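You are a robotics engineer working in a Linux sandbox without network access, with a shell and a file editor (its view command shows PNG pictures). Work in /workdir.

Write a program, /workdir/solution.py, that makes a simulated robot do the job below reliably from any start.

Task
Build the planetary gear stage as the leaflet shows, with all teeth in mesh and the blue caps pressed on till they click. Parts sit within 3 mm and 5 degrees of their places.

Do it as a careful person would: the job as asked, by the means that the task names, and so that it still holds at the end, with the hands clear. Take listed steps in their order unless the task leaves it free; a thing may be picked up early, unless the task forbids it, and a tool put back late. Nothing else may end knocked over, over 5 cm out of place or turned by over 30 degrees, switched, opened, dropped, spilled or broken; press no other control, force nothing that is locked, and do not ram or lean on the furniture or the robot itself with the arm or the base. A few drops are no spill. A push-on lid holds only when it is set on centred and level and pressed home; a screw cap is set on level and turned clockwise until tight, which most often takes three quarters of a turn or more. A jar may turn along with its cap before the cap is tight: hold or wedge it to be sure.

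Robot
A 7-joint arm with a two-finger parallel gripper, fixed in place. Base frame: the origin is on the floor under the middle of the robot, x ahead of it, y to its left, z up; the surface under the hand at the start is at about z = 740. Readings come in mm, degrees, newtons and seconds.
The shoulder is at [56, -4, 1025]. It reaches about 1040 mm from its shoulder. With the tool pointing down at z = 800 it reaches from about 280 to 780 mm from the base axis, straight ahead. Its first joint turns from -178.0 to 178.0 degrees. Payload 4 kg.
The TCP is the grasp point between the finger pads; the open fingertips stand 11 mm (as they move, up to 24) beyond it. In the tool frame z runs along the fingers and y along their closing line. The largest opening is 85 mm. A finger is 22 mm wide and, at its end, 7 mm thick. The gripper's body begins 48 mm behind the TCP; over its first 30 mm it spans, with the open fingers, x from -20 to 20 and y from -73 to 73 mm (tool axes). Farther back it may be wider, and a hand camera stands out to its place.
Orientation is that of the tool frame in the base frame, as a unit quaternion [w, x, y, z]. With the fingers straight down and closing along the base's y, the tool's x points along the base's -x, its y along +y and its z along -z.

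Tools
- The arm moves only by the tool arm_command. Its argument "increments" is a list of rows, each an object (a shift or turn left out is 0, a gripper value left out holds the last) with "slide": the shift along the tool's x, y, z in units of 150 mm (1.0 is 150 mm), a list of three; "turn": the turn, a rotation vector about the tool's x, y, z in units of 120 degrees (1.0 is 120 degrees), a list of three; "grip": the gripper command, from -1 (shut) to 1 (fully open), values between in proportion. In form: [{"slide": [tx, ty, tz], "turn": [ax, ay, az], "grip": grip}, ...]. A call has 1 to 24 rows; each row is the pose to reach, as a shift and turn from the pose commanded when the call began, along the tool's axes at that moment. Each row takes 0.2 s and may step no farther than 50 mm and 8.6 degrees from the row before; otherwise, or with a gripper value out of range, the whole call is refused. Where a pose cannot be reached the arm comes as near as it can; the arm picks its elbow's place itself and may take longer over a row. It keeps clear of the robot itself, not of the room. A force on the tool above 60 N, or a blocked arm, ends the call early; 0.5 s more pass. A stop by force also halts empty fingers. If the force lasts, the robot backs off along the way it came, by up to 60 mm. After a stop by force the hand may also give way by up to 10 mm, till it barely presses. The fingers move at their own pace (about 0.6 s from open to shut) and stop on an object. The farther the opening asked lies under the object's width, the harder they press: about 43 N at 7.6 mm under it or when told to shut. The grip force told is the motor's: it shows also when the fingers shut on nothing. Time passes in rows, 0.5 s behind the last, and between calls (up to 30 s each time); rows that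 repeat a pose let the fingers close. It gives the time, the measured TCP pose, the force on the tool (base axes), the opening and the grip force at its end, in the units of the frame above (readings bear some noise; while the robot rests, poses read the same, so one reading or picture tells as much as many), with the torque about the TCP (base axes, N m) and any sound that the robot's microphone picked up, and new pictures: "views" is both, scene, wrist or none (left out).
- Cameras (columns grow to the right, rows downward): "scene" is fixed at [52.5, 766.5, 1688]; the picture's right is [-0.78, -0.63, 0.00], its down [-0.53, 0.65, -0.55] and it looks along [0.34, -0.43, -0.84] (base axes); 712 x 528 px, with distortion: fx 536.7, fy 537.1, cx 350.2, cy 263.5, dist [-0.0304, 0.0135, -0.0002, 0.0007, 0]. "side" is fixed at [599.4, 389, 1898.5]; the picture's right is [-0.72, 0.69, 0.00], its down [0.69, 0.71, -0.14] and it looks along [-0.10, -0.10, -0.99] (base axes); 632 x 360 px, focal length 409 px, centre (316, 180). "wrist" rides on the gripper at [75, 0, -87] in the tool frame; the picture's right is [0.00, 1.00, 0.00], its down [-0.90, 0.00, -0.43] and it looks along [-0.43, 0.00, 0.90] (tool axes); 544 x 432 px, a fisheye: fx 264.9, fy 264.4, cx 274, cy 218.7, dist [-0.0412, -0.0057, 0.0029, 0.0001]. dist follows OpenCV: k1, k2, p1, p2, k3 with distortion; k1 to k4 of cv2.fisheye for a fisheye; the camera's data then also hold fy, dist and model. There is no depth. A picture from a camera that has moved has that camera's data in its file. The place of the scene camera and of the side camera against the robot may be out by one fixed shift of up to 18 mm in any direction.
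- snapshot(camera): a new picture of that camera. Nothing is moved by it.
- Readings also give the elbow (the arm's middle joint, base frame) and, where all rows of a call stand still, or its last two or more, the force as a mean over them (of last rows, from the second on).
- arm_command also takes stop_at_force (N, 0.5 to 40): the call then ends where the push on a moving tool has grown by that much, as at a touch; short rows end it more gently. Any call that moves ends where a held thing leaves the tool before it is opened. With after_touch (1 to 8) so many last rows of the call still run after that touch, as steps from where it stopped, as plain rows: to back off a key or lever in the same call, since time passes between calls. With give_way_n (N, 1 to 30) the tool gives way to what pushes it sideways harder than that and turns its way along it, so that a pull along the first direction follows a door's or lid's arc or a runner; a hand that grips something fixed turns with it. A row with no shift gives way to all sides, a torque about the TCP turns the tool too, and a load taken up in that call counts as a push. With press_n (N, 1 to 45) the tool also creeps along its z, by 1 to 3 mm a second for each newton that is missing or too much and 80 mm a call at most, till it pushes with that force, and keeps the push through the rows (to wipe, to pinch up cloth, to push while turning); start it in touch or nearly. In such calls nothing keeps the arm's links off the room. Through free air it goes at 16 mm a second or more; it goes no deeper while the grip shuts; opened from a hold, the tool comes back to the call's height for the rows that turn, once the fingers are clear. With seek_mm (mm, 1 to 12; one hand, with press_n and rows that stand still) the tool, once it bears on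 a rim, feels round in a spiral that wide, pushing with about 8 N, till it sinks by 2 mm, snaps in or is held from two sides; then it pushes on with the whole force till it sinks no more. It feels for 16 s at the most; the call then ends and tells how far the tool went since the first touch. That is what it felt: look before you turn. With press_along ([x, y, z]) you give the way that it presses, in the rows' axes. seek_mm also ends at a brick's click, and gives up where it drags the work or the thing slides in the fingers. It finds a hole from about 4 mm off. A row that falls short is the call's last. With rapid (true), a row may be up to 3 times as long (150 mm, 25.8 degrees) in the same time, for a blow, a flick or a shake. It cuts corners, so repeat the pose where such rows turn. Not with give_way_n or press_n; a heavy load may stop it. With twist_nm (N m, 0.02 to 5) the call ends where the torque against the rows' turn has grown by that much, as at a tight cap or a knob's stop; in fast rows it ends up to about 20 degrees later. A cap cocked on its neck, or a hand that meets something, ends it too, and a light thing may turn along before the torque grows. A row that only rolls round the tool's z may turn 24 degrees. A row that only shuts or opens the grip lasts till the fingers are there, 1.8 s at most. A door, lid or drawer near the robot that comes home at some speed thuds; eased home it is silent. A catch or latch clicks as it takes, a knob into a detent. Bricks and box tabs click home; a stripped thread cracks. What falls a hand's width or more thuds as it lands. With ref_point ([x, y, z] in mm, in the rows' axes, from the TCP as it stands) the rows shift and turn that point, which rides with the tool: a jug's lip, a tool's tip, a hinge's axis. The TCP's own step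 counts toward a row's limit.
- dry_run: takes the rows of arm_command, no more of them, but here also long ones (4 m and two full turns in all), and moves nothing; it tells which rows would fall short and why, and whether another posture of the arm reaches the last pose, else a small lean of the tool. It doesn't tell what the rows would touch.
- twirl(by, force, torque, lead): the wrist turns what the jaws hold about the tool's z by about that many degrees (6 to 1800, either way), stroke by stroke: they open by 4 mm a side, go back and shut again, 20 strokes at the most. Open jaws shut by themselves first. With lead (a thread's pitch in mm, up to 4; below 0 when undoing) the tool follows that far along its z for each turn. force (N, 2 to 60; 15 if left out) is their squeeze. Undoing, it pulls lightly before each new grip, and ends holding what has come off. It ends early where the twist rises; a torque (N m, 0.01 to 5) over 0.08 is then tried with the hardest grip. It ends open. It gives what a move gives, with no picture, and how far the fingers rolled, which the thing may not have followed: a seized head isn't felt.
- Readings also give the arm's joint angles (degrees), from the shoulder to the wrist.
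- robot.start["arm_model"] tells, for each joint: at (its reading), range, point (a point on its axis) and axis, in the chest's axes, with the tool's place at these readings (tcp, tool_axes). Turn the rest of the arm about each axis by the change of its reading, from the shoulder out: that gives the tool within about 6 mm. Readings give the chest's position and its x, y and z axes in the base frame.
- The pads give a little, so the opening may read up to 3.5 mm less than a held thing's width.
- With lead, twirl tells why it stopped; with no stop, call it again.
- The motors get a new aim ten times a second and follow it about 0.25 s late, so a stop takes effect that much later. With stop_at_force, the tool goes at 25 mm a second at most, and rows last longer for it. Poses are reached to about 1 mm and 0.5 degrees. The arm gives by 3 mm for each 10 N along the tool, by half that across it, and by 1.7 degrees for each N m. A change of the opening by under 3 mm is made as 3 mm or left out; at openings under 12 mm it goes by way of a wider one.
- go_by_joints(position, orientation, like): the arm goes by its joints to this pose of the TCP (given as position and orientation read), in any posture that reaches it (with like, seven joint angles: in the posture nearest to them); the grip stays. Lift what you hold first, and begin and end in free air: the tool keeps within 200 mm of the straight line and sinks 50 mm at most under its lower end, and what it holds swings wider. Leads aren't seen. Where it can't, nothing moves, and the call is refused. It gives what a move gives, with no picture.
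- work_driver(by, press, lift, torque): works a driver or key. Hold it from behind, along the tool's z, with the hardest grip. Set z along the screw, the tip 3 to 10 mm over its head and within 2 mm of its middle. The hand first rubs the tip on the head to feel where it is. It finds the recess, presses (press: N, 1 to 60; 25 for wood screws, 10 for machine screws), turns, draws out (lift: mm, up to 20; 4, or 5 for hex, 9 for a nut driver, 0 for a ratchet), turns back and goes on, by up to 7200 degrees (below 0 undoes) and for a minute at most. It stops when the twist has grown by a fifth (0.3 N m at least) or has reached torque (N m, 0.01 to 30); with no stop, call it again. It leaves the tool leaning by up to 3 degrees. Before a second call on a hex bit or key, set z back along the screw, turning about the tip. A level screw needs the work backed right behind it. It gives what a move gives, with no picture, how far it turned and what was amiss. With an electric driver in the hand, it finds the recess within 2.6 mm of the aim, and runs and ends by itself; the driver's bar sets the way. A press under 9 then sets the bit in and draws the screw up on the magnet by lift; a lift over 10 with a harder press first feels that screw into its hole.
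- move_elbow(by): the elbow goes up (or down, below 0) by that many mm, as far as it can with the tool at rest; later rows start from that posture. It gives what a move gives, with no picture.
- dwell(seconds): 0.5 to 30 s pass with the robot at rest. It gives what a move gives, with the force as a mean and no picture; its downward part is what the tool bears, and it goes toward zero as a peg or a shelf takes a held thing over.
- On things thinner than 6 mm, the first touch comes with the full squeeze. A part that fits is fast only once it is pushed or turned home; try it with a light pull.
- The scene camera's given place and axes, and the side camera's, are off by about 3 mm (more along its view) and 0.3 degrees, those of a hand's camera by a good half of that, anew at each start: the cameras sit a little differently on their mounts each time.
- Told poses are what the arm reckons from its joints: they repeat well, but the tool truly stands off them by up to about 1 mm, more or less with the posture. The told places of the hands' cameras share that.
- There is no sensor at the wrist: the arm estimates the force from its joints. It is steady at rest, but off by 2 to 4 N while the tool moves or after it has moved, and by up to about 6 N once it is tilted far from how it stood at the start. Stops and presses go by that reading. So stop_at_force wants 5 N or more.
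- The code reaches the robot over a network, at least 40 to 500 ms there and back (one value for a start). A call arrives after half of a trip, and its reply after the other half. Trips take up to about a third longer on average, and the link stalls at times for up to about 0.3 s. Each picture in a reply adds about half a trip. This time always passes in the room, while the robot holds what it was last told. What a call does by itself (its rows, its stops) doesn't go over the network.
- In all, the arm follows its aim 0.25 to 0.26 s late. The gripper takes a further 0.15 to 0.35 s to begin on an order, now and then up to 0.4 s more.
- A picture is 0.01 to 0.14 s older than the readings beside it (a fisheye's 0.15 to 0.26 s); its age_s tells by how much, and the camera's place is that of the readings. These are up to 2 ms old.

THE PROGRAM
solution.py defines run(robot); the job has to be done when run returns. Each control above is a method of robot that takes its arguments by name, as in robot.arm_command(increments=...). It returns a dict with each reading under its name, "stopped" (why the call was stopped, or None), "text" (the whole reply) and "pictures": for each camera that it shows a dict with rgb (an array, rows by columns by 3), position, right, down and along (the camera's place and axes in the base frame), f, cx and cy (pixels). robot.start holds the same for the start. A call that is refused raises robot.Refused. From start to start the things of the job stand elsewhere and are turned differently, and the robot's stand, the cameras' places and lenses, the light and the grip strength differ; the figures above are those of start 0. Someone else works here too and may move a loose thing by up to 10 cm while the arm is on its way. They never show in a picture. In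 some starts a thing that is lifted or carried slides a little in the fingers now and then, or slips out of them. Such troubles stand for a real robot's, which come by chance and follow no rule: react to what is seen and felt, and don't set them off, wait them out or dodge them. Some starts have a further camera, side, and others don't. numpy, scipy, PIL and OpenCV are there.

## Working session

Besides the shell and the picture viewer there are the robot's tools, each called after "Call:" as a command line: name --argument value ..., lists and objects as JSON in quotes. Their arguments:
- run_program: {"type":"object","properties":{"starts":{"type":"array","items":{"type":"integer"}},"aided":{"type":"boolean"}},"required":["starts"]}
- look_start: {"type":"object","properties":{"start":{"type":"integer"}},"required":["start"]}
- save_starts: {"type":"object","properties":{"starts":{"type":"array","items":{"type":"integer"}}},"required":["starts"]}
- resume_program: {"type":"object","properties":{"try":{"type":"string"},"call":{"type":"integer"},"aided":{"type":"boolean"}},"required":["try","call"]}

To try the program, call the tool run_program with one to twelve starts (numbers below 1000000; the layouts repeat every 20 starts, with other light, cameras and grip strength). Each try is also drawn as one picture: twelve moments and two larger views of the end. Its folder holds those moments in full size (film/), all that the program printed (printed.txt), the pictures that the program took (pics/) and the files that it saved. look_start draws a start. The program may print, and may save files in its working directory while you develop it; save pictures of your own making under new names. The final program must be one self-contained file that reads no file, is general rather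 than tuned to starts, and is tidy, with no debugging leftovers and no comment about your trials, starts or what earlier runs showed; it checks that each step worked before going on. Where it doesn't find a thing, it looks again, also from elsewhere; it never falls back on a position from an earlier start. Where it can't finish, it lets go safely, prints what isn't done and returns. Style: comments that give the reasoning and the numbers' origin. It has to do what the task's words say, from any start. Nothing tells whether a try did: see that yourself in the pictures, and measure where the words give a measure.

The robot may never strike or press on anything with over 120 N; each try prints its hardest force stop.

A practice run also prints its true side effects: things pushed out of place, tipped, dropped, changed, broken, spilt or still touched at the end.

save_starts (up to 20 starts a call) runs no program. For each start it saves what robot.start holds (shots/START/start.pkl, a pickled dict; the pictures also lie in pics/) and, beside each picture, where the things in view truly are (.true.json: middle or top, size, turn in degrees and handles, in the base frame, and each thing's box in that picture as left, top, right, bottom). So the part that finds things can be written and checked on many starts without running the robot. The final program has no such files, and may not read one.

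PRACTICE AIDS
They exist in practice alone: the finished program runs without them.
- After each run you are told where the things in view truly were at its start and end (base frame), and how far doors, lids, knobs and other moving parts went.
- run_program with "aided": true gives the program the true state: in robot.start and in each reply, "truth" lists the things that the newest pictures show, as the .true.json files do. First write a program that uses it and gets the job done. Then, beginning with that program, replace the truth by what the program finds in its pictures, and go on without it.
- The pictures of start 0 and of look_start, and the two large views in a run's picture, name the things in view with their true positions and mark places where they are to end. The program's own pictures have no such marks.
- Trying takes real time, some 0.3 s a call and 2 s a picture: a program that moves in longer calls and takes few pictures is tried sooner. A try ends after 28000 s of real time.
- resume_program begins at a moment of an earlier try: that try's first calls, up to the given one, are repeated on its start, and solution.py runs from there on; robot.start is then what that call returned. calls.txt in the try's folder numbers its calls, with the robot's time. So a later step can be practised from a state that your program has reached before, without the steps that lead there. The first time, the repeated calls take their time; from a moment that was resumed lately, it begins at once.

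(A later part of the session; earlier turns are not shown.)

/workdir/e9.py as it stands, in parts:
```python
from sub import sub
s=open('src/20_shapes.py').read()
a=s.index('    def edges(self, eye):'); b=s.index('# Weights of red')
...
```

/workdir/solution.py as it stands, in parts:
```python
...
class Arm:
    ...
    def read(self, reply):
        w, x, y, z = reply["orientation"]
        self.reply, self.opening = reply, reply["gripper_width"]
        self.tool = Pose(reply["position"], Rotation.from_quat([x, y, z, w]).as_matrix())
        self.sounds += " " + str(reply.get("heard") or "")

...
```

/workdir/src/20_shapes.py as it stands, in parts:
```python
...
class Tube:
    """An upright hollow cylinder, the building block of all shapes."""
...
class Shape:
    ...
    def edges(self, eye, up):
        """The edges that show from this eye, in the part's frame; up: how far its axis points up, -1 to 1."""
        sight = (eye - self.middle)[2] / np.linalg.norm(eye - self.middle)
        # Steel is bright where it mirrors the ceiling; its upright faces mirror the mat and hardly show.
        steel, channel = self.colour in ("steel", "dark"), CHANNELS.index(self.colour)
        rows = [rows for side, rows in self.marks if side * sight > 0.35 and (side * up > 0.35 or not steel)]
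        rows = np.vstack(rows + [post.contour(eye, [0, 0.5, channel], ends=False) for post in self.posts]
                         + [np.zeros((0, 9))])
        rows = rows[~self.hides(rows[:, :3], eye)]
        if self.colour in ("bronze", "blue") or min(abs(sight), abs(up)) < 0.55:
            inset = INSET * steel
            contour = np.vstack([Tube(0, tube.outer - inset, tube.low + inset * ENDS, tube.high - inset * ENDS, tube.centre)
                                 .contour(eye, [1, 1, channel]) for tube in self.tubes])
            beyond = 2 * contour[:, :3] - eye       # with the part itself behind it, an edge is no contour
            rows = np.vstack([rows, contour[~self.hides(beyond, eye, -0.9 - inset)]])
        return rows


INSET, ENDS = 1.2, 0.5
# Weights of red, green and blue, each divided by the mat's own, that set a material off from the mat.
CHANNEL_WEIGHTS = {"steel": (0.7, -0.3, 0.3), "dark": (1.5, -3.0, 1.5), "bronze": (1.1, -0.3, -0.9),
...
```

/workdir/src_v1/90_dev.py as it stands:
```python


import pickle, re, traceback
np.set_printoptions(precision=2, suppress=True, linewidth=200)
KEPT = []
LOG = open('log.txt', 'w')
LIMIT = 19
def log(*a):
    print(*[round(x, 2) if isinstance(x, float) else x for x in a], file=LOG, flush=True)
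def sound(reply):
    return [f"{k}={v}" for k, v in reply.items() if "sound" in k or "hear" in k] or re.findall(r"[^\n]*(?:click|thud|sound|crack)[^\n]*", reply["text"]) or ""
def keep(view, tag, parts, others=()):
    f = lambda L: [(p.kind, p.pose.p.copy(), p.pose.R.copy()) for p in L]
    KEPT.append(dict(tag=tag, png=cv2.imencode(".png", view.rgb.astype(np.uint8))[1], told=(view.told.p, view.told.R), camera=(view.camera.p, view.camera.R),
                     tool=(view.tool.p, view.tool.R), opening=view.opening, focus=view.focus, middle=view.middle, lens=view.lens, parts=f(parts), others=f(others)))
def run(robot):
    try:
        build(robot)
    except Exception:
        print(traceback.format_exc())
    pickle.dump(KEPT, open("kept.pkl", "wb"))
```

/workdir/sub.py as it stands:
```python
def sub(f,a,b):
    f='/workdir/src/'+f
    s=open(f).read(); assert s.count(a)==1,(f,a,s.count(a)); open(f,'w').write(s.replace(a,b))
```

```bash
cd /workdir; cat src/50_scout.py src/60_hand.py
```

```text
# ----------------------------------------------------------------------------- moving and searching

class Scout:
    """Moves the hand over the bench and finds things with its camera."""
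    LOOK_Z = BENCH_Z + 228      # camera height of overhead looks: the fingertips then clear the finished stage

    def __init__(self, robot):
        self.arm, self.bench = Arm(robot), Bench()
        told = robot.start["pictures"]["wrist"]
        axes = Rotation.from_matrix(np.stack([told["right"], told["down"], told["along"]], 1)).as_matrix()
        self.mount = self.arm.tool.inverse() @ Pose(told["position"], axes)
        self.stack = []                     # the carrier and what sits on it, in the order of fitting
        self.held = self.in_hand = None     # the part in the fingers and its pose in the tool frame
        self.last_sight = None              # the newest overhead view of the sound stack, and the carrier's pose in it

    @property
    def carrier(self):
        return self.stack[0]

    def view(self):
        return View(self.arm.reply["pictures"]["wrist"], self.arm.tool, self.arm.opening, self.mount)

    def body(self, opening):
        points = hand_points(round(opening))
        return np.vstack([points, self.in_hand.place(self.held.shape.body)]) if self.held else points

    def travel(self, p, heading, lean, opening=None, look=False):
        """Up, across, and down to this pose or to the lowest safe one above it.

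        A part is carried low and over bare mat, so that it comes to no harm and hits nothing should it fall.
        """
        arm, bench = self.arm, self.bench
        heights = bench.heights()
        track = bench.route(arm.aim.p, p, heights > (5 if self.held else 90), self.held.shape.radius if self.held else 70)
        heading = heading_at(p, heading)
        way = np.r_[0, np.cumsum(apart(track[1:], track[:-1]) + 1e-6)]
        count = math.ceil(max(way[-1] / 40, math.hypot(heading - arm.heading, lean - arm.lean) / 7))
        share = np.linspace(0, 1, 3 * count + 1)
        places = np.stack([np.interp(share, way / way[-1], axis) for axis in track.T], 1)
        places[:, 2] = np.interp(share, (0, 1), (arm.aim.p[2], p[2]))
        headings = np.interp(share, (0, 1), (arm.heading - bearing_of(arm.aim.p), heading - bearing_of(p)))
        headings += [bearing_of(place) for place in places]
        leans = np.interp(share, (0, 1), (arm.lean, lean))
        # 12 mm over what is known, and over any loose part wherever someone may have put it since.
        lowest = max([50, *(part.shape.height + 15 for part in set(bench.parts) - set(self.stack))])
        floor = BENCH_Z + np.maximum(cv2.dilate(heights, np.ones((9, 9))) + 12, lowest)
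        body = np.vstack([self.body(width) for width in {arm.opening, opening or arm.opening}])
        for k, place in enumerate(places):
            for change in sorted(range(-45, 46, 3), key=abs) + [0]:         # the least change of lean that is in reach
                if k == 0 or reachable(raised(place, max(place[2], BENCH_Z + 110)), headings[k], leans[k] + change):
                    break
            leans[k] += change
            points = body @ hand_axes(headings[k], leans[k]).T
            place[2] = max(place[2], (floor[bench.cell(points + place)] - points[:, 2]).max())
        end = places[-1].copy()
        places[:, 2] = ndimage.maximum_filter1d(places[:, 2], 5)
        stops = [*zip(places[::3], headings[::3], leans[::3]), (end, headings[-1], leans[-1])]
        if self.held is None and opening is not None and stops[0][0][2] > arm.aim.p[2] + 1:
            arm.go(stops[0])        # the fingers move only once they are clear of things
        arm.go(*stops, opening=opening, look=look)

    def look_from(self, eye, opening=None):
        """A picture with the camera at this place, or as near to it as the arm reaches."""
        heading = bearing_of(eye)
        eye = polar(np.clip(apart(eye, SHOULDER), 315, 820), heading, eye[2])
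        stops = [(eye - hand_axes(heading, lean) @ self.mount.p, heading, lean) for lean in range(0, 46, 3)]
        self.travel(*next((stop for stop in stops if reachable(*stop)), stops[-1]), opening=opening, look=True)
        return self.view()

    def tour(self, z):
        """Overlapping pictures of the whole mat, always going on to the nearest station that lies over it."""
        stations = {(distance, bearing, lean) for distance, lean in ((430, 8), (620, 14)) for bearing in range(-60, 121, 26)}
        choice = stations
        while choice:
            distance, bearing, lean = min(choice, key=lambda s: apart(polar(s[0], s[1], z), self.arm.tool.p))
            stations = stations - {(distance, bearing, lean)}
            self.travel(polar(distance, bearing, z), bearing, lean, opening=85, look=True)
            yield self.view()
            choice = [s for s in stations if self.bench.mat_near(polar(s[0] + 60, s[1], z)) > 0.25]

    def survey(self):
        """Maps the bench.  The hand passes above all parts and before the leaflet, which stands beyond them."""
        arm, bench, views = self.arm, self.bench, []
        arm.raise_elbow(polar(420, bearing_of(arm.tool.p), 1000))
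        for z in (955, 925):
            for view in self.tour(z):
                bench.add(view)
                views.append(view)
            parts = detect(views)
            if len(parts) == sum(COUNTS.values()):
                break
        bench.parts = parts
        self.stack = [part for part in parts if part.kind == "carrier"]
        if not self.stack:
            raise GiveUp("the carrier is not to be seen")
        bench.map_obstacles(self.carrier)

    def calibrate(self):
        """Measures how the camera sits on the hand, from pictures of the carrier at three headings and two heights."""
        self.find_carrier()
        views, places, p = [], [], self.carrier.pose.p
        for z, turn in ((935, 0), (935, 130), (845, 130), (845, 0), (845, -130), (935, -130)):
            self.travel(raised(p, z), bearing_of(p) + turn, 0, look=True)
            views.append(self.view())
            search(views[-1], self.stack, 10, 6)
            places.append(self.carrier.pose.p[:2])
        # A sideways error of the mount turns with the hand and makes the carrier seem to go round a circle.
        rows = np.vstack([np.hstack([np.eye(2), -view.tool.R[:2, :2]]) for view in views])
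        x, y, *error = np.linalg.lstsq(rows, np.ravel(places), rcond=None)[0]
        self.carrier.pose.p[:2] = x, y
        for view in views:
            view.camera = view.tool @ Pose([*error, 0]) @ self.mount
        share = refine(views, self.stack, (5, 5, 1, 0, 0, 5), mount_doubt=(2, 2, 2, 0.3, 0.3, 0.3))
        mount = views[0].tool.inverse() @ views[0].camera
        log("calib", share, np.array(error), mount.p, spin_of(self.mount.R.T @ mount.R), self.carrier.pose.p, self.carrier.pose.yaw)  # DEV
        [keep(view, "calib", self.stack) for view in views]  # DEV
        if share < 0.6:
            raise Mishap("the pictures of the carrier do not agree")
        self.mount = mount

    def see_stack(self, view, others=()):
        """Brings the stack into line with this picture; tells whether it shows there."""
        before = self.carrier.pose  # DEV
        share = refine([view], self.stack, (2, 2, 0, 0, 0, 0.15), others)
        if share < 0.4:         # pushed by more than the 2.5 mm that the fit takes in
            search(view, self.stack, 8, 8, others)
            share = refine([view], self.stack, (2, 2, 0, 0, 0, 1), others)
        log("  stack", self.carrier.pose.p - before.p, wrap(self.carrier.pose.yaw - before.yaw), share)  # DEV
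        return share > 0.35     # the true pose explains half of the edges or more, a wrong one a fifth

    def find_carrier(self):
        """Looks for the carrier from high above where it was, then all over the mat, and moves the stack there."""
        first = [self.look_from(raised(self.carrier.pose.p, self.LOOK_Z + 70))]
        for view in itertools.chain(first, self.tour(955)):
            for _, p, _ in sorted(patches(view, "carrier"), key=lambda patch: apart(patch[1], self.carrier.pose.p)):
                move = Pose(raised(p - self.carrier.pose.p, 0))
                stack = [part.moved(move) for part in self.stack]
                support = search(view, stack, 12)
                log("  carrier", stack[0].pose.p - self.carrier.pose.p, support)  # DEV
                if support > 0.45:
                    for part, seen in zip(self.stack, stack):
                        part.pose = seen.pose
                    return
        raise GiveUp("the carrier is gone")

    def overlook(self):
        """An overhead picture of the stack, wherever that stands by now."""
        for _ in range(3):
            view = self.look_from(raised(self.carrier.pose.p, self.LOOK_Z))
            if self.see_stack(view):
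                return view
            self.find_carrier()
        raise Mishap("the stack does not look as it should")

    def changed_places(self, shape):
        """Where the stack looks different from when it was last in order."""
        before, pose = self.last_sight
        view = self.overlook()
        cells = level_grid((0, 0), 110, 45.0, GRID / 2)
        changed = changes(before, view, (pose.place(cells), self.carrier.pose.place(cells)))
        keep(view, "changes", self.stack, extra=dict(changed=changed, before=(pose.p, pose.R)))  # DEV
        changed = cv2.blur(np.float32(changed), (3, 3))[::2, ::2] > 0.3
        return blobs(changed, self.carrier.pose.place(cells[::2, ::2]), shape)[:3]

    def likely_places(self, part):
        """Places, each with its doubt, where a lost part may be: near its last place first, then anywhere."""
        last = part.pose.p
        nearest_first = lambda places: sorted(places, key=lambda place: apart(place[0], last))
        view = self.look_from(raised(last, self.LOOK_Z + 70), opening=85)
        keep(view, "wide", [p for p in self.bench.parts if not p.lost], extra=dict(kind=part.kind, last=last))  # DEV
        clear, cluttered = self.bench.strays(view, part)
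        yield from nearest_first(clear)
        if apart(last, self.carrier.pose.p) < 220:      # as far as a part bounces and rolls
            yield from self.changed_places(part.shape)
        yield last, 20
        yield from nearest_first(cluttered)
        for view in self.tour(955):
            for places in self.bench.strays(view, part):
                yield from nearest_first(places)

    def find(self, part, column):
        """Searches for a lost part, however it lies.  column: where its foot is if it fell onto its pin or seat."""
        tried = []
        for place, reach in self.likely_places(part):
            if any(apart(place, other) < 12 for other in tried):
                continue
            tried.append(place)
            # Four close pictures; the fingertips, 100 mm under the camera, stay above the part.
            part.pose = upright(raised(place, BENCH_Z))
            under = self.bench.heights(part)[apart(self.bench.grid, place) < part.shape.radius + 20].max()
            eye = raised(place, BENCH_Z + under + part.shape.height + 130)
            views = [self.look_from(eye + (eye[2] - BENCH_Z) * slant * towards(bearing_of(place) + way), opening=85)
                     for slant, way in ((0, 0), (0.4, 0), (0.45, 100), (0.45, -100))]
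            others = [other for other in self.bench.parts if not other.lost and apart(other.pose.p, place) < 150]
            places = self.bench.resting_places(part, place, reach, column[apart(column, place) < reach + 10])
            [keep(view, "find", [part], others, extra=dict(place=place, reach=reach, column=column, truth=truth(self.arm), clutter=np.packbits(self.bench.clutter))) for view in views]  # DEV
            part.pose, support = recognise(views, part.kind, places, self.bench.room_gauge(part), others)
            log("  FIND", part.kind, place, reach, "->", part.middle, round(part.pose.tilt), support, nearest_truth(self.arm, part))  # DEV
            if support > 0.45 and not any(other.kind == part.kind and np.linalg.norm(other.middle - part.middle) < 8
                                          for other in others):
                part.lost = False
                if part.pose.tilt < 8 and abs(part.pose.p[2] - self.carrier.pose.p[2]) < 3:
                    part.pose = upright(raised(part.middle, self.carrier.pose.p[2]), part.pose.yaw)
                return
        raise GiveUp(f"a {part.kind} is not to be found")


# ---------------------------------------------------------------------------- taking and setting down

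# width: of the part between the pads.  station: where along its axis the fingertips end.  aside: how far
# from that axis.  phase: the hand's heading against the part's own, where that matters.
Grip = collections.namedtuple("Grip", "width station aside phase", defaults=(0.0, None))
# side: of the axis, for a grip that is aside.  shift: of the pads along their width, off the part's middle.
Grasp = collections.namedtuple("Grasp", "grip heading lean side shift", defaults=(0.0,))

# For fitting, the fingertips end just above whatever surrounds the seated part.
FIT_GRIPS = {"bearing": Grip(35, 5), "sun": Grip(15, 52), "bush": Grip(16, 14), "planet": Grip(26, 15.5),
             "ring": Grip(14, 5, aside=59), "plate": Grip(44, 8, phase=45), "cap": Grip(18, 3.5),
             "hub": Grip(40, 6), "star": Grip(40, 4, phase=90)}
# For moving a part on the bench they reach as low as they can, and round the middle of one that lies.
LOW_GRIPS = {**FIT_GRIPS, "bearing": Grip(35, 1.5), "sun": Grip(15, 45), "bush": Grip(16, 8), "planet": Grip(44, 2),
             "plate": Grip(44, 8), "cap": Grip(18, 1.5), "hub": Grip(40, 3), "star": Grip(40, 1.5, phase=90)}
SIDE_GRIPS = {**FIT_GRIPS, "bearing": Grip(35, 5.5), "sun": Grip(15, 48), "bush": Grip(16, 17), "planet": Grip(44, 7),
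              "hub": Grip(40, 8), "star": Grip(38, 6)}
SPARE = 5.0                 # each finger's distance from a part that it goes past
LEANS = (-50, 60)           # between these only a fingertip's corner can touch the bench (tried by touch)


def grasp_point(part, pose, grasp):
    """Where the TCP is when the hand has the part in this grasp."""
    grip, R = grasp.grip, hand_axes(grasp.heading, grasp.lean)
    if pose.tilt > 135:
        pose = turning(pose.place(part.shape.middle), 180 * pose.R[:, 0]) @ pose
    axis = pose.R[:, 2]
    aside = np.cross(axis, np.cross(R[:, 1], axis))
    tips = pose.p + grip.station * axis + grasp.side * grip.aside * aside + grasp.shift * R[:, 0]
    if pose.tilt < 45:
        # A slanting pad, 22 mm wide, covers most of the part with its lower corner at the station.
        slant = R[:, 0] @ axis
        tips += 11 * (slant * R[:, 0] + abs(slant) * (1 - abs(slant)) * axis)
    tips[2] = max(tips[2], BENCH_Z + 1.5 + 11 * abs(R[2, 0]))
    return tips - tip_length(grip.width) * R[:, 2]


def resting_lean(axis, lean):
    """The lean at which a part with this axis (tool frame) is set down, and whether it then stands.

    The wrist can turn a part by a quarter turn or so at a time: one that is upside down is laid on its side.
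    """
    standing = math.degrees(math.atan2(axis[0], -axis[2]))
    for choice in (standing, wrap(standing + 90), wrap(standing - 90)):
        if LEANS[0] - 2 <= choice <= LEANS[1] + 2:
            return choice, choice == standing
    return lean, False


class Handler(Scout):
    """Takes parts and sets them down."""

    def __init__(self, robot):
        super().__init__(robot)
        self.failed_grasps = []         # the tool's poses

    def stands(self, part):
        return part.pose.tilt < 1 and abs(part.pose.p[2] - self.carrier.pose.p[2]) < 3

    def span(self, part, grip):
        """The opening with which the fingers go round a part."""
        return (2 * part.shape.radius if part.pose.tilt > 135 else grip.width) + 2 * SPARE

    def grasps(self, part, grips, leans, shifts):
        """All grasps of these kinds in which the pads close square to the part's axis."""
        pose, axis = part.pose, part.pose.R[:, 2]
        for grip in grips:
            headings = np.arange(0, 360, 10) + (bearing_of(pose.p) if self.stands(part) else direction_of(axis))
            if grip.phase is not None and self.stands(part):
                headings = pose.yaw + grip.phase + np.arange(0, 359, part.shape.period)
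            # On a boss close above a wider disc the pads cannot lie along the axis.
            on_boss = grip.width < 2 * part.shape.radius - 3 and grip.station < part.shape.level + 3
            for heading, lean in itertools.product(headings, leans):
                slant, askew, _ = np.abs(axis @ hand_axes(heading, lean))
                if askew < 0.15 and (slant < 0.7 or not on_boss):
                    for side, shift in itertools.product((1, -1) if grip.aside else (1,), shifts):
                        yield Grasp(grip, heading_at(pose.p, heading), lean, side, shift)

    def best_grasp(self, part, grips, leans, shifts, limit):
        """The grasp in reach that costs least, or None if all cost more than the limit.

        Costs are counted in mm of missing room round the hand: turning and leaning cost little, a grasp
        that has failed, or from which the part cannot be stood up, much, and touching something most.
        """
        options = []
        for grasp in self.grasps(part, grips, leans, shifts):
            _, heading, lean, _, shift = grasp
            tool = Pose(grasp_point(part, part.pose, grasp), hand_axes(heading, lean))
            if reachable(tool.p, heading, lean) and reachable(tool.p + UP * 70, heading, lean):
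                axis = part.pose.R[:, 2] @ tool.R
                final, stands = resting_lean(axis, lean)
                failures = sum(np.linalg.norm(tool.p - other.p) < 5 and np.abs(np.diag(tool.R.T @ other.R)).min() > 0.9
                               for other in self.failed_grasps)
                cost = (abs(heading - bearing_of(tool.p)) / 60 + (abs(lean) + 2 * abs(final)) / 15 + abs(shift)
                        + (lean ** 2 + final ** 2) / 1000 + 20 * abs(axis[1]) + 15 * failures
                        + 30 * (not stands) + 20 * (part.pose.tilt > 135 and final == lean))
                options.append((cost, grasp, tool))
        room_at, best = self.bench.room_gauge(part), None
        for cost, grasp, tool in sorted(options, key=lambda option: option[0]):
            if cost < limit:
                room = room_at(tool.place(hand_points(round(self.span(part, grasp.grip)))))
                cost += max(0, 12 - room) + 20 * max(0, 1 - room)
                if cost < limit:
                    best, limit = grasp, cost
                    note = room  # DEV
        best and log("  grasp", part.kind, f"range {apart(part.pose.p, SHOULDER):.0f} tilt {part.pose.tilt:.0f} room {note:.1f} turn {best.heading - bearing_of(part.pose.p):.0f} lean {best.lean} shift {best.shift}", best.grip[:2])  # DEV
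        return best

    def see_standing(self, part, views, reach, turn):
        """Measures a part that is thought to stand on the mat."""
        seen = Part(part.kind, upright(raised(part.pose.p, self.carrier.pose.p[2]), part.pose.yaw))
        others = [other for other in self.bench.parts if other is not part and apart(other.pose.p, part.pose.p) < 120]
        support = search(views[-1], [seen], reach, turn, others)
        share = refine(views, [seen], (3, 3, 0.8 * (len(views) > 1), 0, 0, 5), others)
        log("  see", seen.pose.p - part.pose.p, wrap(seen.pose.yaw - part.pose.yaw), support, share)  # DEV
        keep(views[-1], "pick", [seen])  # DEV
        if support < SEEN:
            part.lost = True
            raise Mishap(f"the {part.kind} is not where it was")
        part.pose = seen.pose

    def take(self, part, *choices):
        """Closes the fingers on a part; tells whether there is a grasp for it among these choices."""
        arm, grasp, standing = self.arm, self.best_grasp(part, *choices), self.stands(part)
        if grasp and standing:
            views = [self.look_from(raised(part.pose.p, self.LOOK_Z), opening=self.span(part, grasp.grip))]
            self.see_standing(part, views, 7, 180)
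            grasp = self.best_grasp(part, *choices)
        if grasp is None:
            return False
        stop = lambda up=0.0: (grasp_point(part, part.pose, grasp) + UP * up, grasp.heading, grasp.lean)
        self.travel(*stop(), opening=self.span(part, grasp.grip))
        if standing:
            arm.go(stop(part.shape.height - grasp.grip.station + 8), look=True)
            self.see_standing(part, views + [self.view()], 2.5, 4)
        blocked = arm.feel(stop(), 8) and arm.feel(stop(), 8) and arm.tool.p[2] > stop()[0][2] + 2.5
        if not blocked:
            arm.stay(opening=0)
        # The opening reads up to 3.5 mm under the width; a part that lies askew may offer another width.
        slack = 2.5 if standing and grasp.grip.phase is None else 7
        if blocked or not grasp.grip.width - slack - 1.5 < arm.opening < grasp.grip.width + slack:
            arm.stay(opening=self.span(part, grasp.grip))
            self.failed_grasps.append(Pose(stop()[0], arm.tool.R))
            part.lost = not standing
            raise Mishap(f"the fingers did not get the {part.kind}")
        self.held, self.in_hand = part, arm.tool.inverse() @ part.pose
        arm.held_width, arm.sounds = arm.opening, ""
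        self.bench.parts.remove(part)
        # The pads have centred the part and set it square.
        axis = self.in_hand.R[:, 2]
        self.in_hand = turning(self.in_hand.p, np.degrees(np.cross(axis, axis * [1, 0, 1]))) @ self.in_hand
        log("  in hand", self.in_hand.p, arm.opening, arm.reply["gripper_force"])  # DEV
        self.in_hand.p[1] = -grasp.side * grasp.grip.aside
        return True

    def let_go(self, spare=SPARE):
        """Opens the fingers; the part is then taken to be where they had it."""
        arm, part = self.arm, self.held
        part.pose = arm.tool @ self.in_hand
        self.bench.parts.append(part)
        self.held = arm.held_width = None
        arm.stay(opening=min(85, arm.opening + 1 + 2 * spare))
        arm.back_off()

    def carry_point(self, p, heading, lean):
        """Where the TCP is when the held part's foot is at p."""
        return p - hand_axes(heading, lean) @ self.in_hand.p

    def free_spot(self, lean, stands):
        """The stop at which the held part rests on open mat nearby, where the hand can take it again in any way."""
        arm, part, room_at = self.arm, self.held, self.bench.room_gauge()
        body, options = self.body(arm.opening + 2 * SPARE), []
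        wanted = part.shape.radius + 45 if stands else max(part.shape.radius, part.shape.height / 2) + 75
        for distance, bearing in itertools.product(range(400, 641, 20), np.arange(-60, 121, 2.5)):
            spot = polar(distance, bearing, self.carrier.pose.p[2])
            cost = max(0, wanted - room_at(spot[None])) + apart(spot, arm.tool.p) / 25
            # A part that still lies is laid across the line from the robot: the hand leans best in that way.
            options += [(cost + abs(bearing + turn - arm.heading) / 100, spot, bearing + turn)
                        for turn in ((0, 90, -90) if stands else (90, -90))]
        for _, spot, heading in sorted(options, key=lambda option: option[0]):
            R = hand_axes(heading, lean)
            points = self.in_hand.place(part.shape.body) @ R.T
            p = spot - raised(R @ self.in_hand.place(part.shape.middle), points[:, 2].min())
            # Such a part is taken next from the side of its top, at a lean of 45 degrees.
            again = 0 if stands else -45 * np.sign(towards(heading) @ R @ self.in_hand.R[:, 2])
            if all(reachable(p + UP * up, heading, angle) and room_at(body @ hand_axes(heading, angle).T + p) > 10
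                   for angle in (lean, again) for up in (0, 70)):
                return p, heading, lean
        raise GiveUp("there is no room on the mat")

    def set_down(self):
        """Puts the held part on the mat, upright if the wrist can turn it so."""
        arm, part = self.arm, self.held
        if apart(arm.tool.p, self.carrier.pose.p) < 130:
            # It may be threaded on a pin, and caught there: then it is left, and not dragged up with the carrier.
            clear = arm.here(max(3, BENCH_Z + 100 - (arm.tool @ self.in_hand).p[2]))
            if arm.feel(clear, 15) and arm.feel(clear, 10):
                self.let_go(2)
                part.lost = True
                raise Mishap(f"the {part.kind} is caught")
        lean, stands = resting_lean(self.in_hand.R[:, 2], arm.lean)
        p, heading, lean = self.free_spot(lean, stands)
        log("  SET DOWN", part.kind, p, f"turn {heading - bearing_of(p):.0f} lean {lean:.0f}", stands)  # DEV
        self.travel(p, heading, lean)
        for _ in range(2):      # a stop well above the mat may be no more than the force reading's drift
            if not arm.feel((p - UP * 4, arm.heading, lean), 6) or arm.tool.p[2] < p[2] + 3:
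                break
        self.let_go()
        part.pose = upright(raised(part.pose.p if stands else part.middle, self.carrier.pose.p[2]), part.pose.yaw)
        part.lost = not stands

    def fetch(self, part):
        """Brings a part that is too far out, lies, or fell onto something, to stand on open mat."""
        tables = (SIDE_GRIPS,) if 45 <= part.pose.tilt <= 135 else (LOW_GRIPS,) if self.stands(part) else (LOW_GRIPS, FIT_GRIPS)
        leans = range(0, 44, 3) if self.stands(part) else range(LEANS[0], LEANS[1] + 1, 5)
        if not self.take(part, {table[part.kind] for table in tables}, leans, (0, 6, -6), math.inf):
            raise GiveUp(f"a {part.kind} lies out of reach")
        self.set_down()

    def free_hand(self):
        """After a mishap: sets down what the fingers still hold, or notes where it left them."""
        arm, part = self.arm, self.held
        if part is None:
            return
        arm.held_width = None
        arm.stay(4, opening=0)
        if arm.opening > 5:
            arm.held_width = arm.opening
            self.set_down()
        else:
            place = raised((arm.tool @ self.in_hand).p, BENCH_Z)
            part.pose, part.lost = upright(place + UP * self.bench.heights()[self.bench.cell(place)]), True
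            self.bench.parts.append(part)
            self.held = None
```

```bash
cd /workdir; cat src/70_job.py src/90_dev.py; cat sub.py; cat dev.py | head -80
```

```text
# ------------------------------------------------------------------------------------------ the job

# The leaflet's steps.  pin: which of the carrier's four, or None for its middle.  seat: the height of
# the part's foot above the bench when it is home.  entry: the height at which it first meets the stack.
Step = collections.namedtuple("Step", "kind pin seat entry")
STEPS = [Step("bearing", None, 14, 20), Step("sun", None, 14, 25),
         *[Step("bush", pin, 20, 66) for pin in range(4)], *[Step("planet", pin, 26, 66) for pin in range(4)],
         Step("ring", None, 26, 66), Step("plate", None, 51, 89), *[Step("cap", pin, 57, 66) for pin in range(4)],
         Step("bearing", None, 62, 89), Step("hub", None, 73, 89), Step("star", None, 90, 102)]
KEYED = ("planet", "ring", "plate", "star")     # these go home only at the right turn
HOME = 3.5          # a part that catches stops at least 6 mm above its seat; one that is home, within 2 mm
ATTEMPTS = 14       # for each step; standing a fallen part up takes up to three of them


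class Builder(Handler):
    """Fits the parts."""

    def fitted(self, kind):
        return [part for part in self.stack if part.kind == kind]

    def pin_angle(self, pin):
        return self.carrier.pose.yaw + 90 * pin

    def seat(self, step):
        """The pose in which the part of this step sits, with its teeth in the gaps of those already there."""
        p = self.carrier.pose.place(UP * step.seat + (0 if step.pin is None else PINS[step.pin]))
        yaw = self.carrier.pose.yaw
        if step.kind == "planet":
            # With a sun tooth pointing at the pin, a planet's gap points back; from there they roll as 12 to 16.
            angle = self.pin_angle(step.pin)
            yaw = angle + 180 + 180 / 16 - wrap(self.fitted("sun")[0].pose.yaw - angle, 30) * 12 / 16
        elif step.kind == "ring":
            # Each planet's outer tooth asks for a gap of the ring; they roll as 16 to 44.
            gaps = np.array([self.pin_angle(pin) + wrap(planet.pose.yaw - self.pin_angle(pin), 22.5) * 16 / 44
                             for pin, planet in enumerate(self.fitted("planet"))])
            yaw = gaps[0] + np.mean(wrap(gaps - gaps[0], 360 / 44))
        elif step.kind == "star":
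            yaw = self.fitted("hub")[0].pose.yaw + 30       # a jaw stands between two arms
        return upright(p, yaw)

    def approaches(self, part, step, sides=(1, -1), leans=(0, 2, 4, 6, 8)):
        """The grasps in which the hand can bring the part to its seat, the best first."""
        seat, grip = self.seat(step), FIT_GRIPS[step.kind]
        if step.pin is not None:        # the camera outside, where the sun's shaft hides nothing
            headings = self.pin_angle(step.pin) + np.array([0, 10, -10, 20, -20, 35, -35, 180])
        elif step.kind == "star":
            headings = seat.yaw + grip.phase + np.arange(0, 360, 60)
        else:                           # the fingers between the pins
            headings = self.carrier.pose.yaw + 45 + np.arange(0, 360, 90)
        options = []
        for (rank, heading), lean, side in itertools.product(enumerate(headings), leans, sides):
            grasp = Grasp(grip, heading, lean, side)
            p = grasp_point(part, seat, grasp)
            slack = part.shape.period / 2 if step.kind in ("planet", "ring") else 0     # for turning into mesh
            if all(reachable(p + UP * up, heading + turn, lean) for up in (0, 115 - step.seat) for turn in (-slack, slack)):
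                turn = heading_at(p, heading) - bearing_of(p)
                options.append((lean + (abs(turn) / 90 if step.pin is None else rank / 2),
                                grasp._replace(heading=heading_at(p, heading))))
        return [grasp for _, grasp in sorted(options, key=lambda option: option[0])]

    def see_held(self, view):
        """Measures the part in the fingers.  One that has slid or sagged is set down, to be taken anew."""
        part, tool = self.held, view.tool
        # Only the ring, held at one side, sags: by 1.5 degrees when all is well.
        sags = np.sign(self.in_hand.p[1]) * np.array([1.5, 5, 9]) if part.kind == "ring" else [0]
        tried = []
        for slide, sag in itertools.product(range(0, 15, 2), sags):
            guess = Part(part.kind, tool @ Pose(UP * slide) @ turning(UP * 18, [sag, 0, 0]) @ self.in_hand)
            tried.append((search(view, [guess], 0.8, 4) - 0.01 * slide, slide, abs(sag), guess))
        support, slide, sag, seen = max(tried, key=lambda entry: entry[0])
        give = 1.5 * bool(sag)
        share = refine([view], [seen], (1, 1, 1, give, give, 3))
        measured = tool.inverse() @ seen.pose
        log("  held", measured.p - self.in_hand.p, spin_of(measured.R @ self.in_hand.R.T), slide, sag, support, share, np.array([t[0] for t in tried[:8]]), nearest_truth(self.arm, seen))  # DEV
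        keep(view, "held", [seen], self.stack, extra=dict(in_hand=(self.in_hand.p.copy(), self.in_hand.R)))  # DEV
        if slide > 2 or sag > 2:
            raise Mishap(f"the {part.kind} has slid in the fingers")
        part.pose = tool @ self.in_hand
        if support > 0.25:      # its height is known better from how it was taken
            part.pose = upright(raised(seen.pose.p, part.pose.p[2]), seen.pose.yaw)
            self.in_hand = tool.inverse() @ part.pose

    def insert(self, step):
        """Brings the held part to its seat, presses it home and lets go."""
        arm, part = self.arm, self.held
        grasps = self.approaches(part, step, [-1 if self.in_hand.p[1] > 20 else 1], [round(arm.lean / 2) * 2])
        if not grasps:
            raise Mishap("the seat is out of reach in this grasp")
        heading, lean = grasps[0].heading, grasps[0].lean

        def over_seat(up, turn=0.0):
            seat = self.seat(step)
            if step.kind in KEYED:
                turn += wrap(seat.yaw - (Pose(seat.p, hand_axes(heading, lean)) @ self.in_hand).yaw, part.shape.period)
            return self.carry_point(seat.p + UP * up, heading + turn, lean), heading + turn, lean

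        def height():
            return arm.tool.p[2] - over_seat(0)[0][2]

        entry = step.entry - step.seat
        self.travel(*over_seat(entry + 9))
        if arm.feel(over_seat(entry + 9), 12, look=True) and height() > entry + 12:
            raise Mishap(f"the {part.kind} touched something on its way")
        # One picture shows both part and stack, so the arm's own error drops out.
        view = self.view()
        self.see_held(view)
        if not self.see_stack(view, [part]):
            self.find_carrier()
            raise Mishap("the carrier was not where it had been")
        arm.feel(over_seat(entry + 4), 10)
        for _ in range(3):
            arm.feel(over_seat(-3), 10)
            if height() > HOME and step.kind in KEYED and height() < entry - 4:
                # It is on its pin and rests tooth on tooth: turned to and fro by half a tooth, it drops in.
                sway = part.shape.period / 4 if step.kind != "plate" else 6
                arm.press([over_seat(height(), sway * math.sin(k * math.pi / 8)) for k in range(1, 17)], 8)
            if height() > HOME:
                arm.press([arm.here()] * 6, 25 if step.kind == "cap" else 14, seek_mm=3)
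            if height() <= HOME:
                break
        if height() <= HOME:
            arm.press([arm.here()] * 5, 32 if step.kind == "cap" else 20)
        log("  pressed", arm.tool.p - over_seat(0)[0], arm.sounds.split())  # DEV
        if height() > HOME:
            raise Mishap(f"the {part.kind} stopped {height():.0f} mm above its seat")
        self.let_go(2 if step.kind == "ring" else 3)

    def press_cap(self, step):
        """With the shut fingertips, harder than a cap's sides can be held; push fits take 30 N at the most."""
        arm, seat = self.arm, self.seat(step)
        _, heading, lean, *_ = self.approaches(Part("cap", seat), step)[0]
        p = seat.p + UP * SHAPES["cap"].height - tip_length(0) * hand_axes(heading, lean)[:, 2]
        self.travel(p, heading, lean, opening=0)
        arm.feel((p - UP * 3, heading, lean), 10)
        arm.press([arm.here()] * 8, 38)
        log("  PRESS CAP", arm.tool.p - p, arm.sounds.split())  # DEV
        home = "snap" in arm.sounds or abs(arm.tool.p[2] - p[2]) < 1.5
        arm.back_off()
        return home

    def sits(self, part, step, rise=HOME):
        seat = self.seat(step)
        return (not part.lost and apart(part.pose.p, seat.p) < 2.5 and -HOME < part.pose.p[2] - seat.p[2] < rise
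                and part.pose.tilt < 200 / part.shape.radius)       # 3.5 mm at its rim

    def see_seated(self, part, step):
        """Measures the height of the part just released: one that caught may have slid in the fingers instead."""
        self.arm.stay(look=True)
        view = self.view()          # from 25 degrees off the vertical, so that heights show
        self.see_stack(view, [part])
        guesses = [Part(part.kind, upright(self.seat(step).p + UP * rise, part.pose.yaw)) for rise in range(0, 17, 2)]
        play = 0.3 + part.shape.radius / 100
        supports = [search(view, [guess], play, 180, self.stack) - 0.02 * k for k, guess in enumerate(guesses)]
        part.pose, part.lost = guesses[np.argmax(supports)].pose, max(supports) < 0.3
        log("  seated", np.array(supports), wrap(part.pose.yaw - self.seat(step).yaw, part.shape.period or 1e-6), nearest_truth(self.arm, part))  # DEV
        keep(view, "seated", [part], self.stack)  # DEV

    def inspect(self):
        """An overhead look at the stack as it should be, for later comparison and for the turn of its gears."""
        view = self.overlook()
        for gear in self.fitted("hub") if self.fitted("plate") else self.fitted("sun") + self.fitted("planet"):
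            p = gear.pose.p
            search(view, [gear], 0.1, 180, self.stack)
            refine([view], [gear], (1, 1, 0, 0, 0, 4), self.stack)
            gear.pose = upright(p, gear.pose.yaw)
        keep(view, "inspect", self.stack)  # DEV
        self.last_sight = view, self.carrier.pose

    def next_part(self, kind):
        """A part that has fallen comes first, as it may lie in the way; else the one nearest to the carrier."""
        loose = [part for part in self.bench.parts if part.kind == kind and part not in self.stack]
        if not loose:
            loose = [Part(kind, upright(polar(450, bearing_of(self.carrier.pose.p), BENCH_Z)), lost=True)]
            self.bench.parts += loose
        return min(loose, key=lambda part: (self.stands(part) and not part.lost, apart(part.pose.p, self.carrier.pose.p)))

    def accept(self, part, step):
        """Adds a part that is seen in its seat to the stack; a cap must have clicked as well."""
        if step.kind == "cap" and "snap" not in self.arm.sounds and not self.press_cap(step):
            part.lost = True
            raise Mishap("the cap did not click")
        part.pose = upright(self.seat(step).p, part.pose.yaw)
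        self.stack.append(part)
        return True

    def advance(self, step):
        """Does what the step needs next; tells whether it is done."""
        part = self.next_part(step.kind)
        most_rise = 10 if step.kind == "cap" else HOME      # a cap that rests on its pin can still be pressed on
        if part.lost:
            self.find(part, self.seat(step).p + np.outer(np.arange(0, step.entry - step.seat + 4, 2), UP))
            if self.sits(part, step, most_rise):
                return self.accept(part, step)
            if apart(part.pose.p, self.carrier.pose.p) < 130:
                return self.fetch(part)
        self.inspect()
        grasps = self.approaches(part, step)
        if not grasps:
            raise GiveUp("the carrier is out of reach")
        if not (self.stands(part) and self.take(part, [grasps[0].grip], [grasps[0].lean], [0], 20)):
            return self.fetch(part)
        self.insert(step)
        self.see_seated(part, step)
        if not self.sits(part, step, most_rise):
            part.lost = True
            raise Mishap(f"the {part.kind} is not seen in its seat")
        return self.accept(part, step)

    def prepare(self):
        if not self.stack:
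            self.survey()
        self.calibrate()
        self.inspect()
        return True

    def persist(self, action):
        """Repeats an action through mishaps till it reports that it is done."""
        for _ in range(ATTEMPTS):
            try:
                self.free_hand()
                if action():
                    return
            except (Mishap, self.arm.robot.Refused) as mishap:
                print(f"  {mishap}")
                log("  MISHAP", mishap, self.arm.reply["stopped"], self.arm.reply["clock"])  # DEV
        raise GiveUp("too many attempts")

    def withdraw(self):
        """Leaves nothing in the fingers and the hand well above the bench."""
        self.persist(lambda: self.travel(polar(450, bearing_of(self.arm.tool.p), 960), bearing_of(self.arm.tool.p), 0) or True)


def run(robot):
    builder, left = Builder(robot), list(STEPS)
    left = left[:LIMIT]  # DEV
    try:
        builder.persist(builder.prepare)
        while left:
            log("==", left[0].kind, left[0].pin, builder.arm.reply["clock"])  # DEV
            builder.persist(lambda: builder.advance(left[0]))
            left.pop(0)
        print("The gear stage is built.")
    except GiveUp as reason:
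        print(f"Stopped because {reason}. Not fitted: {', '.join(step.kind for step in left)}.")
    try:
        builder.withdraw()
    except GiveUp as reason:
        print(f"The hand could not be brought clear: {reason}.")


import pickle, re, traceback, time, random
np.set_printoptions(precision=2, suppress=True, linewidth=200)
KEPT = []
LOG = open('log.txt', 'w')
LIMIT = 19
DROPS = dict(tip=0.45)
NAMES={'planet carrier':'carrier','sealed bearing':'bearing','sun gear':'sun','bronze planet bush':'bush','planet gear':'planet','ring gear':'ring','carrier plate':'plate','coupling hub':'hub','red coupling star':'star','blue pin cap':'cap'}
def log(*a):
    print(*[round(float(x), 2) if isinstance(x, (float, np.floating)) else x for x in a], file=LOG, flush=True)
def truth(arm):
    t = arm.reply.get("truth") or []
    t = t["things"] if isinstance(t, dict) else t
    return [(NAMES[u["name"]], np.array(u["centre"]), u["tilt"], u["yaw"]) for u in t if u["name"] in NAMES]
def nearest_truth(arm, part):
    t = min((u for u in truth(arm) if u[0] == part.kind), key=lambda u: np.linalg.norm(u[1] - part.middle), default=None)
    return f"TRUE off {part.middle - t[1]} tilt {t[2]}" if t else ""
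def trace(arm, p, options):
    if "press_n" in options or arm.reply["stopped"] or np.linalg.norm(arm.tool.p - p) > 5 or arm.reply.get("heard"):
        log("    call", ",".join(k[:4] + str(v) for k, v in options.items()), arm.tool.p - p, np.array(arm.reply["force"]), (arm.reply["stopped"] or "")[11:48], arm.reply.get("heard") or "")
def keep(view, tag, parts, others=(), extra=None):
    f = lambda L: [(p.kind, p.pose.p.copy(), p.pose.R.copy()) for p in L]
    KEPT.append(dict(tag=tag, png=cv2.imencode(".png", view.rgb.astype(np.uint8))[1], camera=(view.camera.p, view.camera.R), extra=extra,
                     tool=(view.tool.p, view.tool.R), opening=view.opening, focus=view.focus, middle=view.middle, lens=view.lens, parts=f(parts), others=f(others)))
PLAN = dict(kind=None, count={})
real_take, real_send, real_insert = Handler.take, Arm.send, Builder.see_held
def take(self, part, *a):
    got = real_take(self, part, *a)
    PLAN["kind"] = None
    if got and PLAN["count"].get(id(part), 0) < 1:
        u = random.random()
        for kind, chance in DROPS.items():
            if 0 <= u < chance:
                PLAN.update(kind=kind, part=part, builder=self, seen=False, rows=random.randint(0, 1) if kind == "lift" else random.randint(2, 12))
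            u -= chance
    return got
def see_held(self, view):
    PLAN["seen"] = True
    return real_insert(self, view)
def send(self, stops, opening=None, look=False, **options):
    kind = PLAN["kind"]
    if kind and self.held_width:
        at = None
        if kind in ("lift", "carry") and not options:
            at = PLAN["rows"] if PLAN["rows"] < len(stops) else None
            PLAN["rows"] -= len(stops)
        elif kind == "tip" and not options:
            PLAN["rows"] -= len(stops)
            if PLAN["rows"] < 0:
                PLAN["kind"] = None
                self.go(*stops[:max(1, PLAN["rows"] + len(stops))])
                p = raised(self.aim.p, self.aim.p[2] + 25)
                h = bearing_of(p) + random.choice((-90, 90)) + random.uniform(-20, 20)
                self.go((p, self.heading, self.lean))
                stops = self.rows_to([(p, h, 0), (p, h, 55)], 40)
                self.go(*stops)
                stops, at = [self.here()] * 3, 0
        elif kind == "stack" and "stop_at_force" in options and apart(stops[-1][0], PLAN["builder"].carrier.pose.p) < 100:
            at = random.randrange(len(stops)) if random.random() < (0.5 if not PLAN["seen"] else 1) else None
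            at = min(at, 2) if at and PLAN["seen"] else at
        if at is not None:
            PLAN["kind"] = None
            PLAN["count"][id(PLAN["part"])] = 1
            stops = stops[:at + 4] if kind != "stack" else stops[:at + 1] + stops[at:at + 1] * 3
            rows = [{"slide": (self.aim.local(p) / 150).tolist(), "turn": (spin_of(self.aim.R.T @ hand_axes(h, l)) / 120).tolist(),
                     **({"grip": grip_value(self.held_width + 7)} if k >= at else {})} for k, (p, h, l) in enumerate(stops)]
            self.read(self.robot.arm_command(increments=rows))
            self.aim_at_reading()
            log("  FORCED DROP", kind, PLAN["part"].kind, self.tool.p - PLAN["builder"].carrier.pose.p, self.reply.get("heard"))
            raise Mishap(f"forced drop {kind}")
    return real_send(self, stops, opening, look, **options)
Handler.take, Arm.send, Builder.see_held = take, send, see_held
real_run = run
def run(robot):
    t0 = time.process_time()
    random.seed(int(np.asarray(robot.start["pictures"]["wrist"]["rgb"]).sum()))
    try:
        real_run(robot)
    except Exception:
        print(traceback.format_exc())
    log("cpu", time.process_time() - t0)
    pickle.dump(KEPT, open("kept.pkl", "wb"))
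def sub(f,a,b):
    f='/workdir/src/'+f
    s=open(f).read(); assert s.count(a)==1,(f,a,s.count(a)); open(f,'w').write(s.replace(a,b))
import glob, pickle, json, sys, time, os
def log(*a): print(*[round(x,2) if isinstance(x,float) else x for x in a])
def keep(*a,**k): pass
def trace(*a): pass
def truth(*a): return []
def nearest_truth(*a): return ""
LIMIT=19
for f in sorted(glob.glob('/workdir/src/[0-%s]*.py'%os.environ.get('UPTO','8'))):
    exec(compile(open(f).read(),f,'exec'))
np.set_printoptions(precision=2,suppress=True,linewidth=200)
NAMES={'planet carrier':'carrier','sealed bearing':'bearing','sun gear':'sun','bronze planet bush':'bush','planet gear':'planet','ring gear':'ring','carrier plate':'plate','coupling hub':'hub','red coupling star':'star','blue pin cap':'cap'}
def draw(v,parts,others=(),centre=None,half=None,size=300,gain=1.2,dots=True):
    sh,pose=parts[0].shape,parts[0].pose
    X=pose.place(np.array([0,0,sh.height/2])) if centre is None else np.array(centre,float)
    half=half or max(sh.radius*1.25,sh.height*0.55); uv=v.project(X); s=half*265/np.linalg.norm(X-v.camera.p); k=2*s/size
    im=cv2.warpAffine(np.ascontiguousarray(v.rgb[...,::-1]),np.array([[k,0,uv[0]-s],[0,k,uv[1]-s]]),(size,size),flags=cv2.INTER_CUBIC|cv2.WARP_INVERSE_MAP)
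    im=np.clip(im*gain,0,255).astype(np.uint8)
    for it in parts if dots else []:
        o=Outline(v,it,[*parts,*others])
        if len(o.points)<2: continue
        gap,tr=o.misfit(1.0)
        for q,g,t in zip((o.pixels-(uv-s))/k,gap,tr):
            cv2.circle(im,(int(round(q[0]*8)),int(round(q[1]*8))),9,(0,255,0) if t>0.3 and abs(g)<0.8 else (0,0,255),-1,cv2.LINE_AA,3)
    return im
def sheet(name,ims,n):
    ims=list(ims); ims+=[ims[0]*0]*(-len(ims)%n)
    cv2.imwrite(name,np.vstack([np.hstack(ims[k:k+n]) for k in range(0,len(ims),n)]))
def load(run):
    out=[]
    for k in pickle.load(open(glob.glob(f'/workdir/runs/{run}/kept.pkl')[0],'rb')):
        pic=dict(rgb=cv2.imdecode(k['png'],1),f=k['focus'][0],fy=k['focus'][1],cx=k['middle'][0],cy=k['middle'][1],dist=k['lens'])
        tool=Pose(*k['tool'])
        v=View(pic,tool,k['opening'],tool.inverse()@Pose(*k['camera']))
        v.tag=k['tag']; v.parts=[Part(a,Pose(b,c)) for a,b,c in k['parts']]; v.others=[Part(a,Pose(b,c)) for a,b,c in k['others']]; v.extra=k.get('extra')
        out.append(v)
    return out
```

```bash
cd /workdir; cat > e10.py <<'EOF'
from sub import sub
sub('20_shapes.py', '''            inset = INSET * steel
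            contour = np.vstack([Tube(0, tube.outer - inset, tube.low + inset * ENDS, tube.high - inset * ENDS, tube.centre)
                                 .contour(eye, [1, 1, channel]) for tube in self.tubes])
''', '''            inset = 1.2 * steel         # the last mm of a steel wall mirrors the mat, so the part looks thinner
            thinner = [Tube(0, tube.outer - inset, tube.low + inset / 2, tube.high - inset / 2, tube.centre)
                       for tube in self.tubes]
            contour = np.vstack([tube.contour(eye, [1, 1, channel]) for tube in thinner])
''')
sub('20_shapes.py', 'INSET, ENDS = 1.2, 0.5\n', '')
sub('50_scout.py', '''            if support > 0.45 and not any(other.kind == part.kind and np.linalg.norm(other.middle - part.middle) < 8
                                          for other in others):
''', '''            # Lying steel shows few edges and gets 0.4 or more; a part that is not there, 0.25 at the most.
            if support > 0.36 and not any(other.kind == part.kind and np.linalg.norm(other.middle - part.middle) < 8
                                          for other in others):
''')
sub('90_dev.py', 'DROPS = dict(tip=0.45)', 'DROPS = dict()')
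EOF
python e10.py; cat src/*.py > solution.py; python -c "import ast;ast.parse(open('solution.py').read())"
```

```text
(no output)
```

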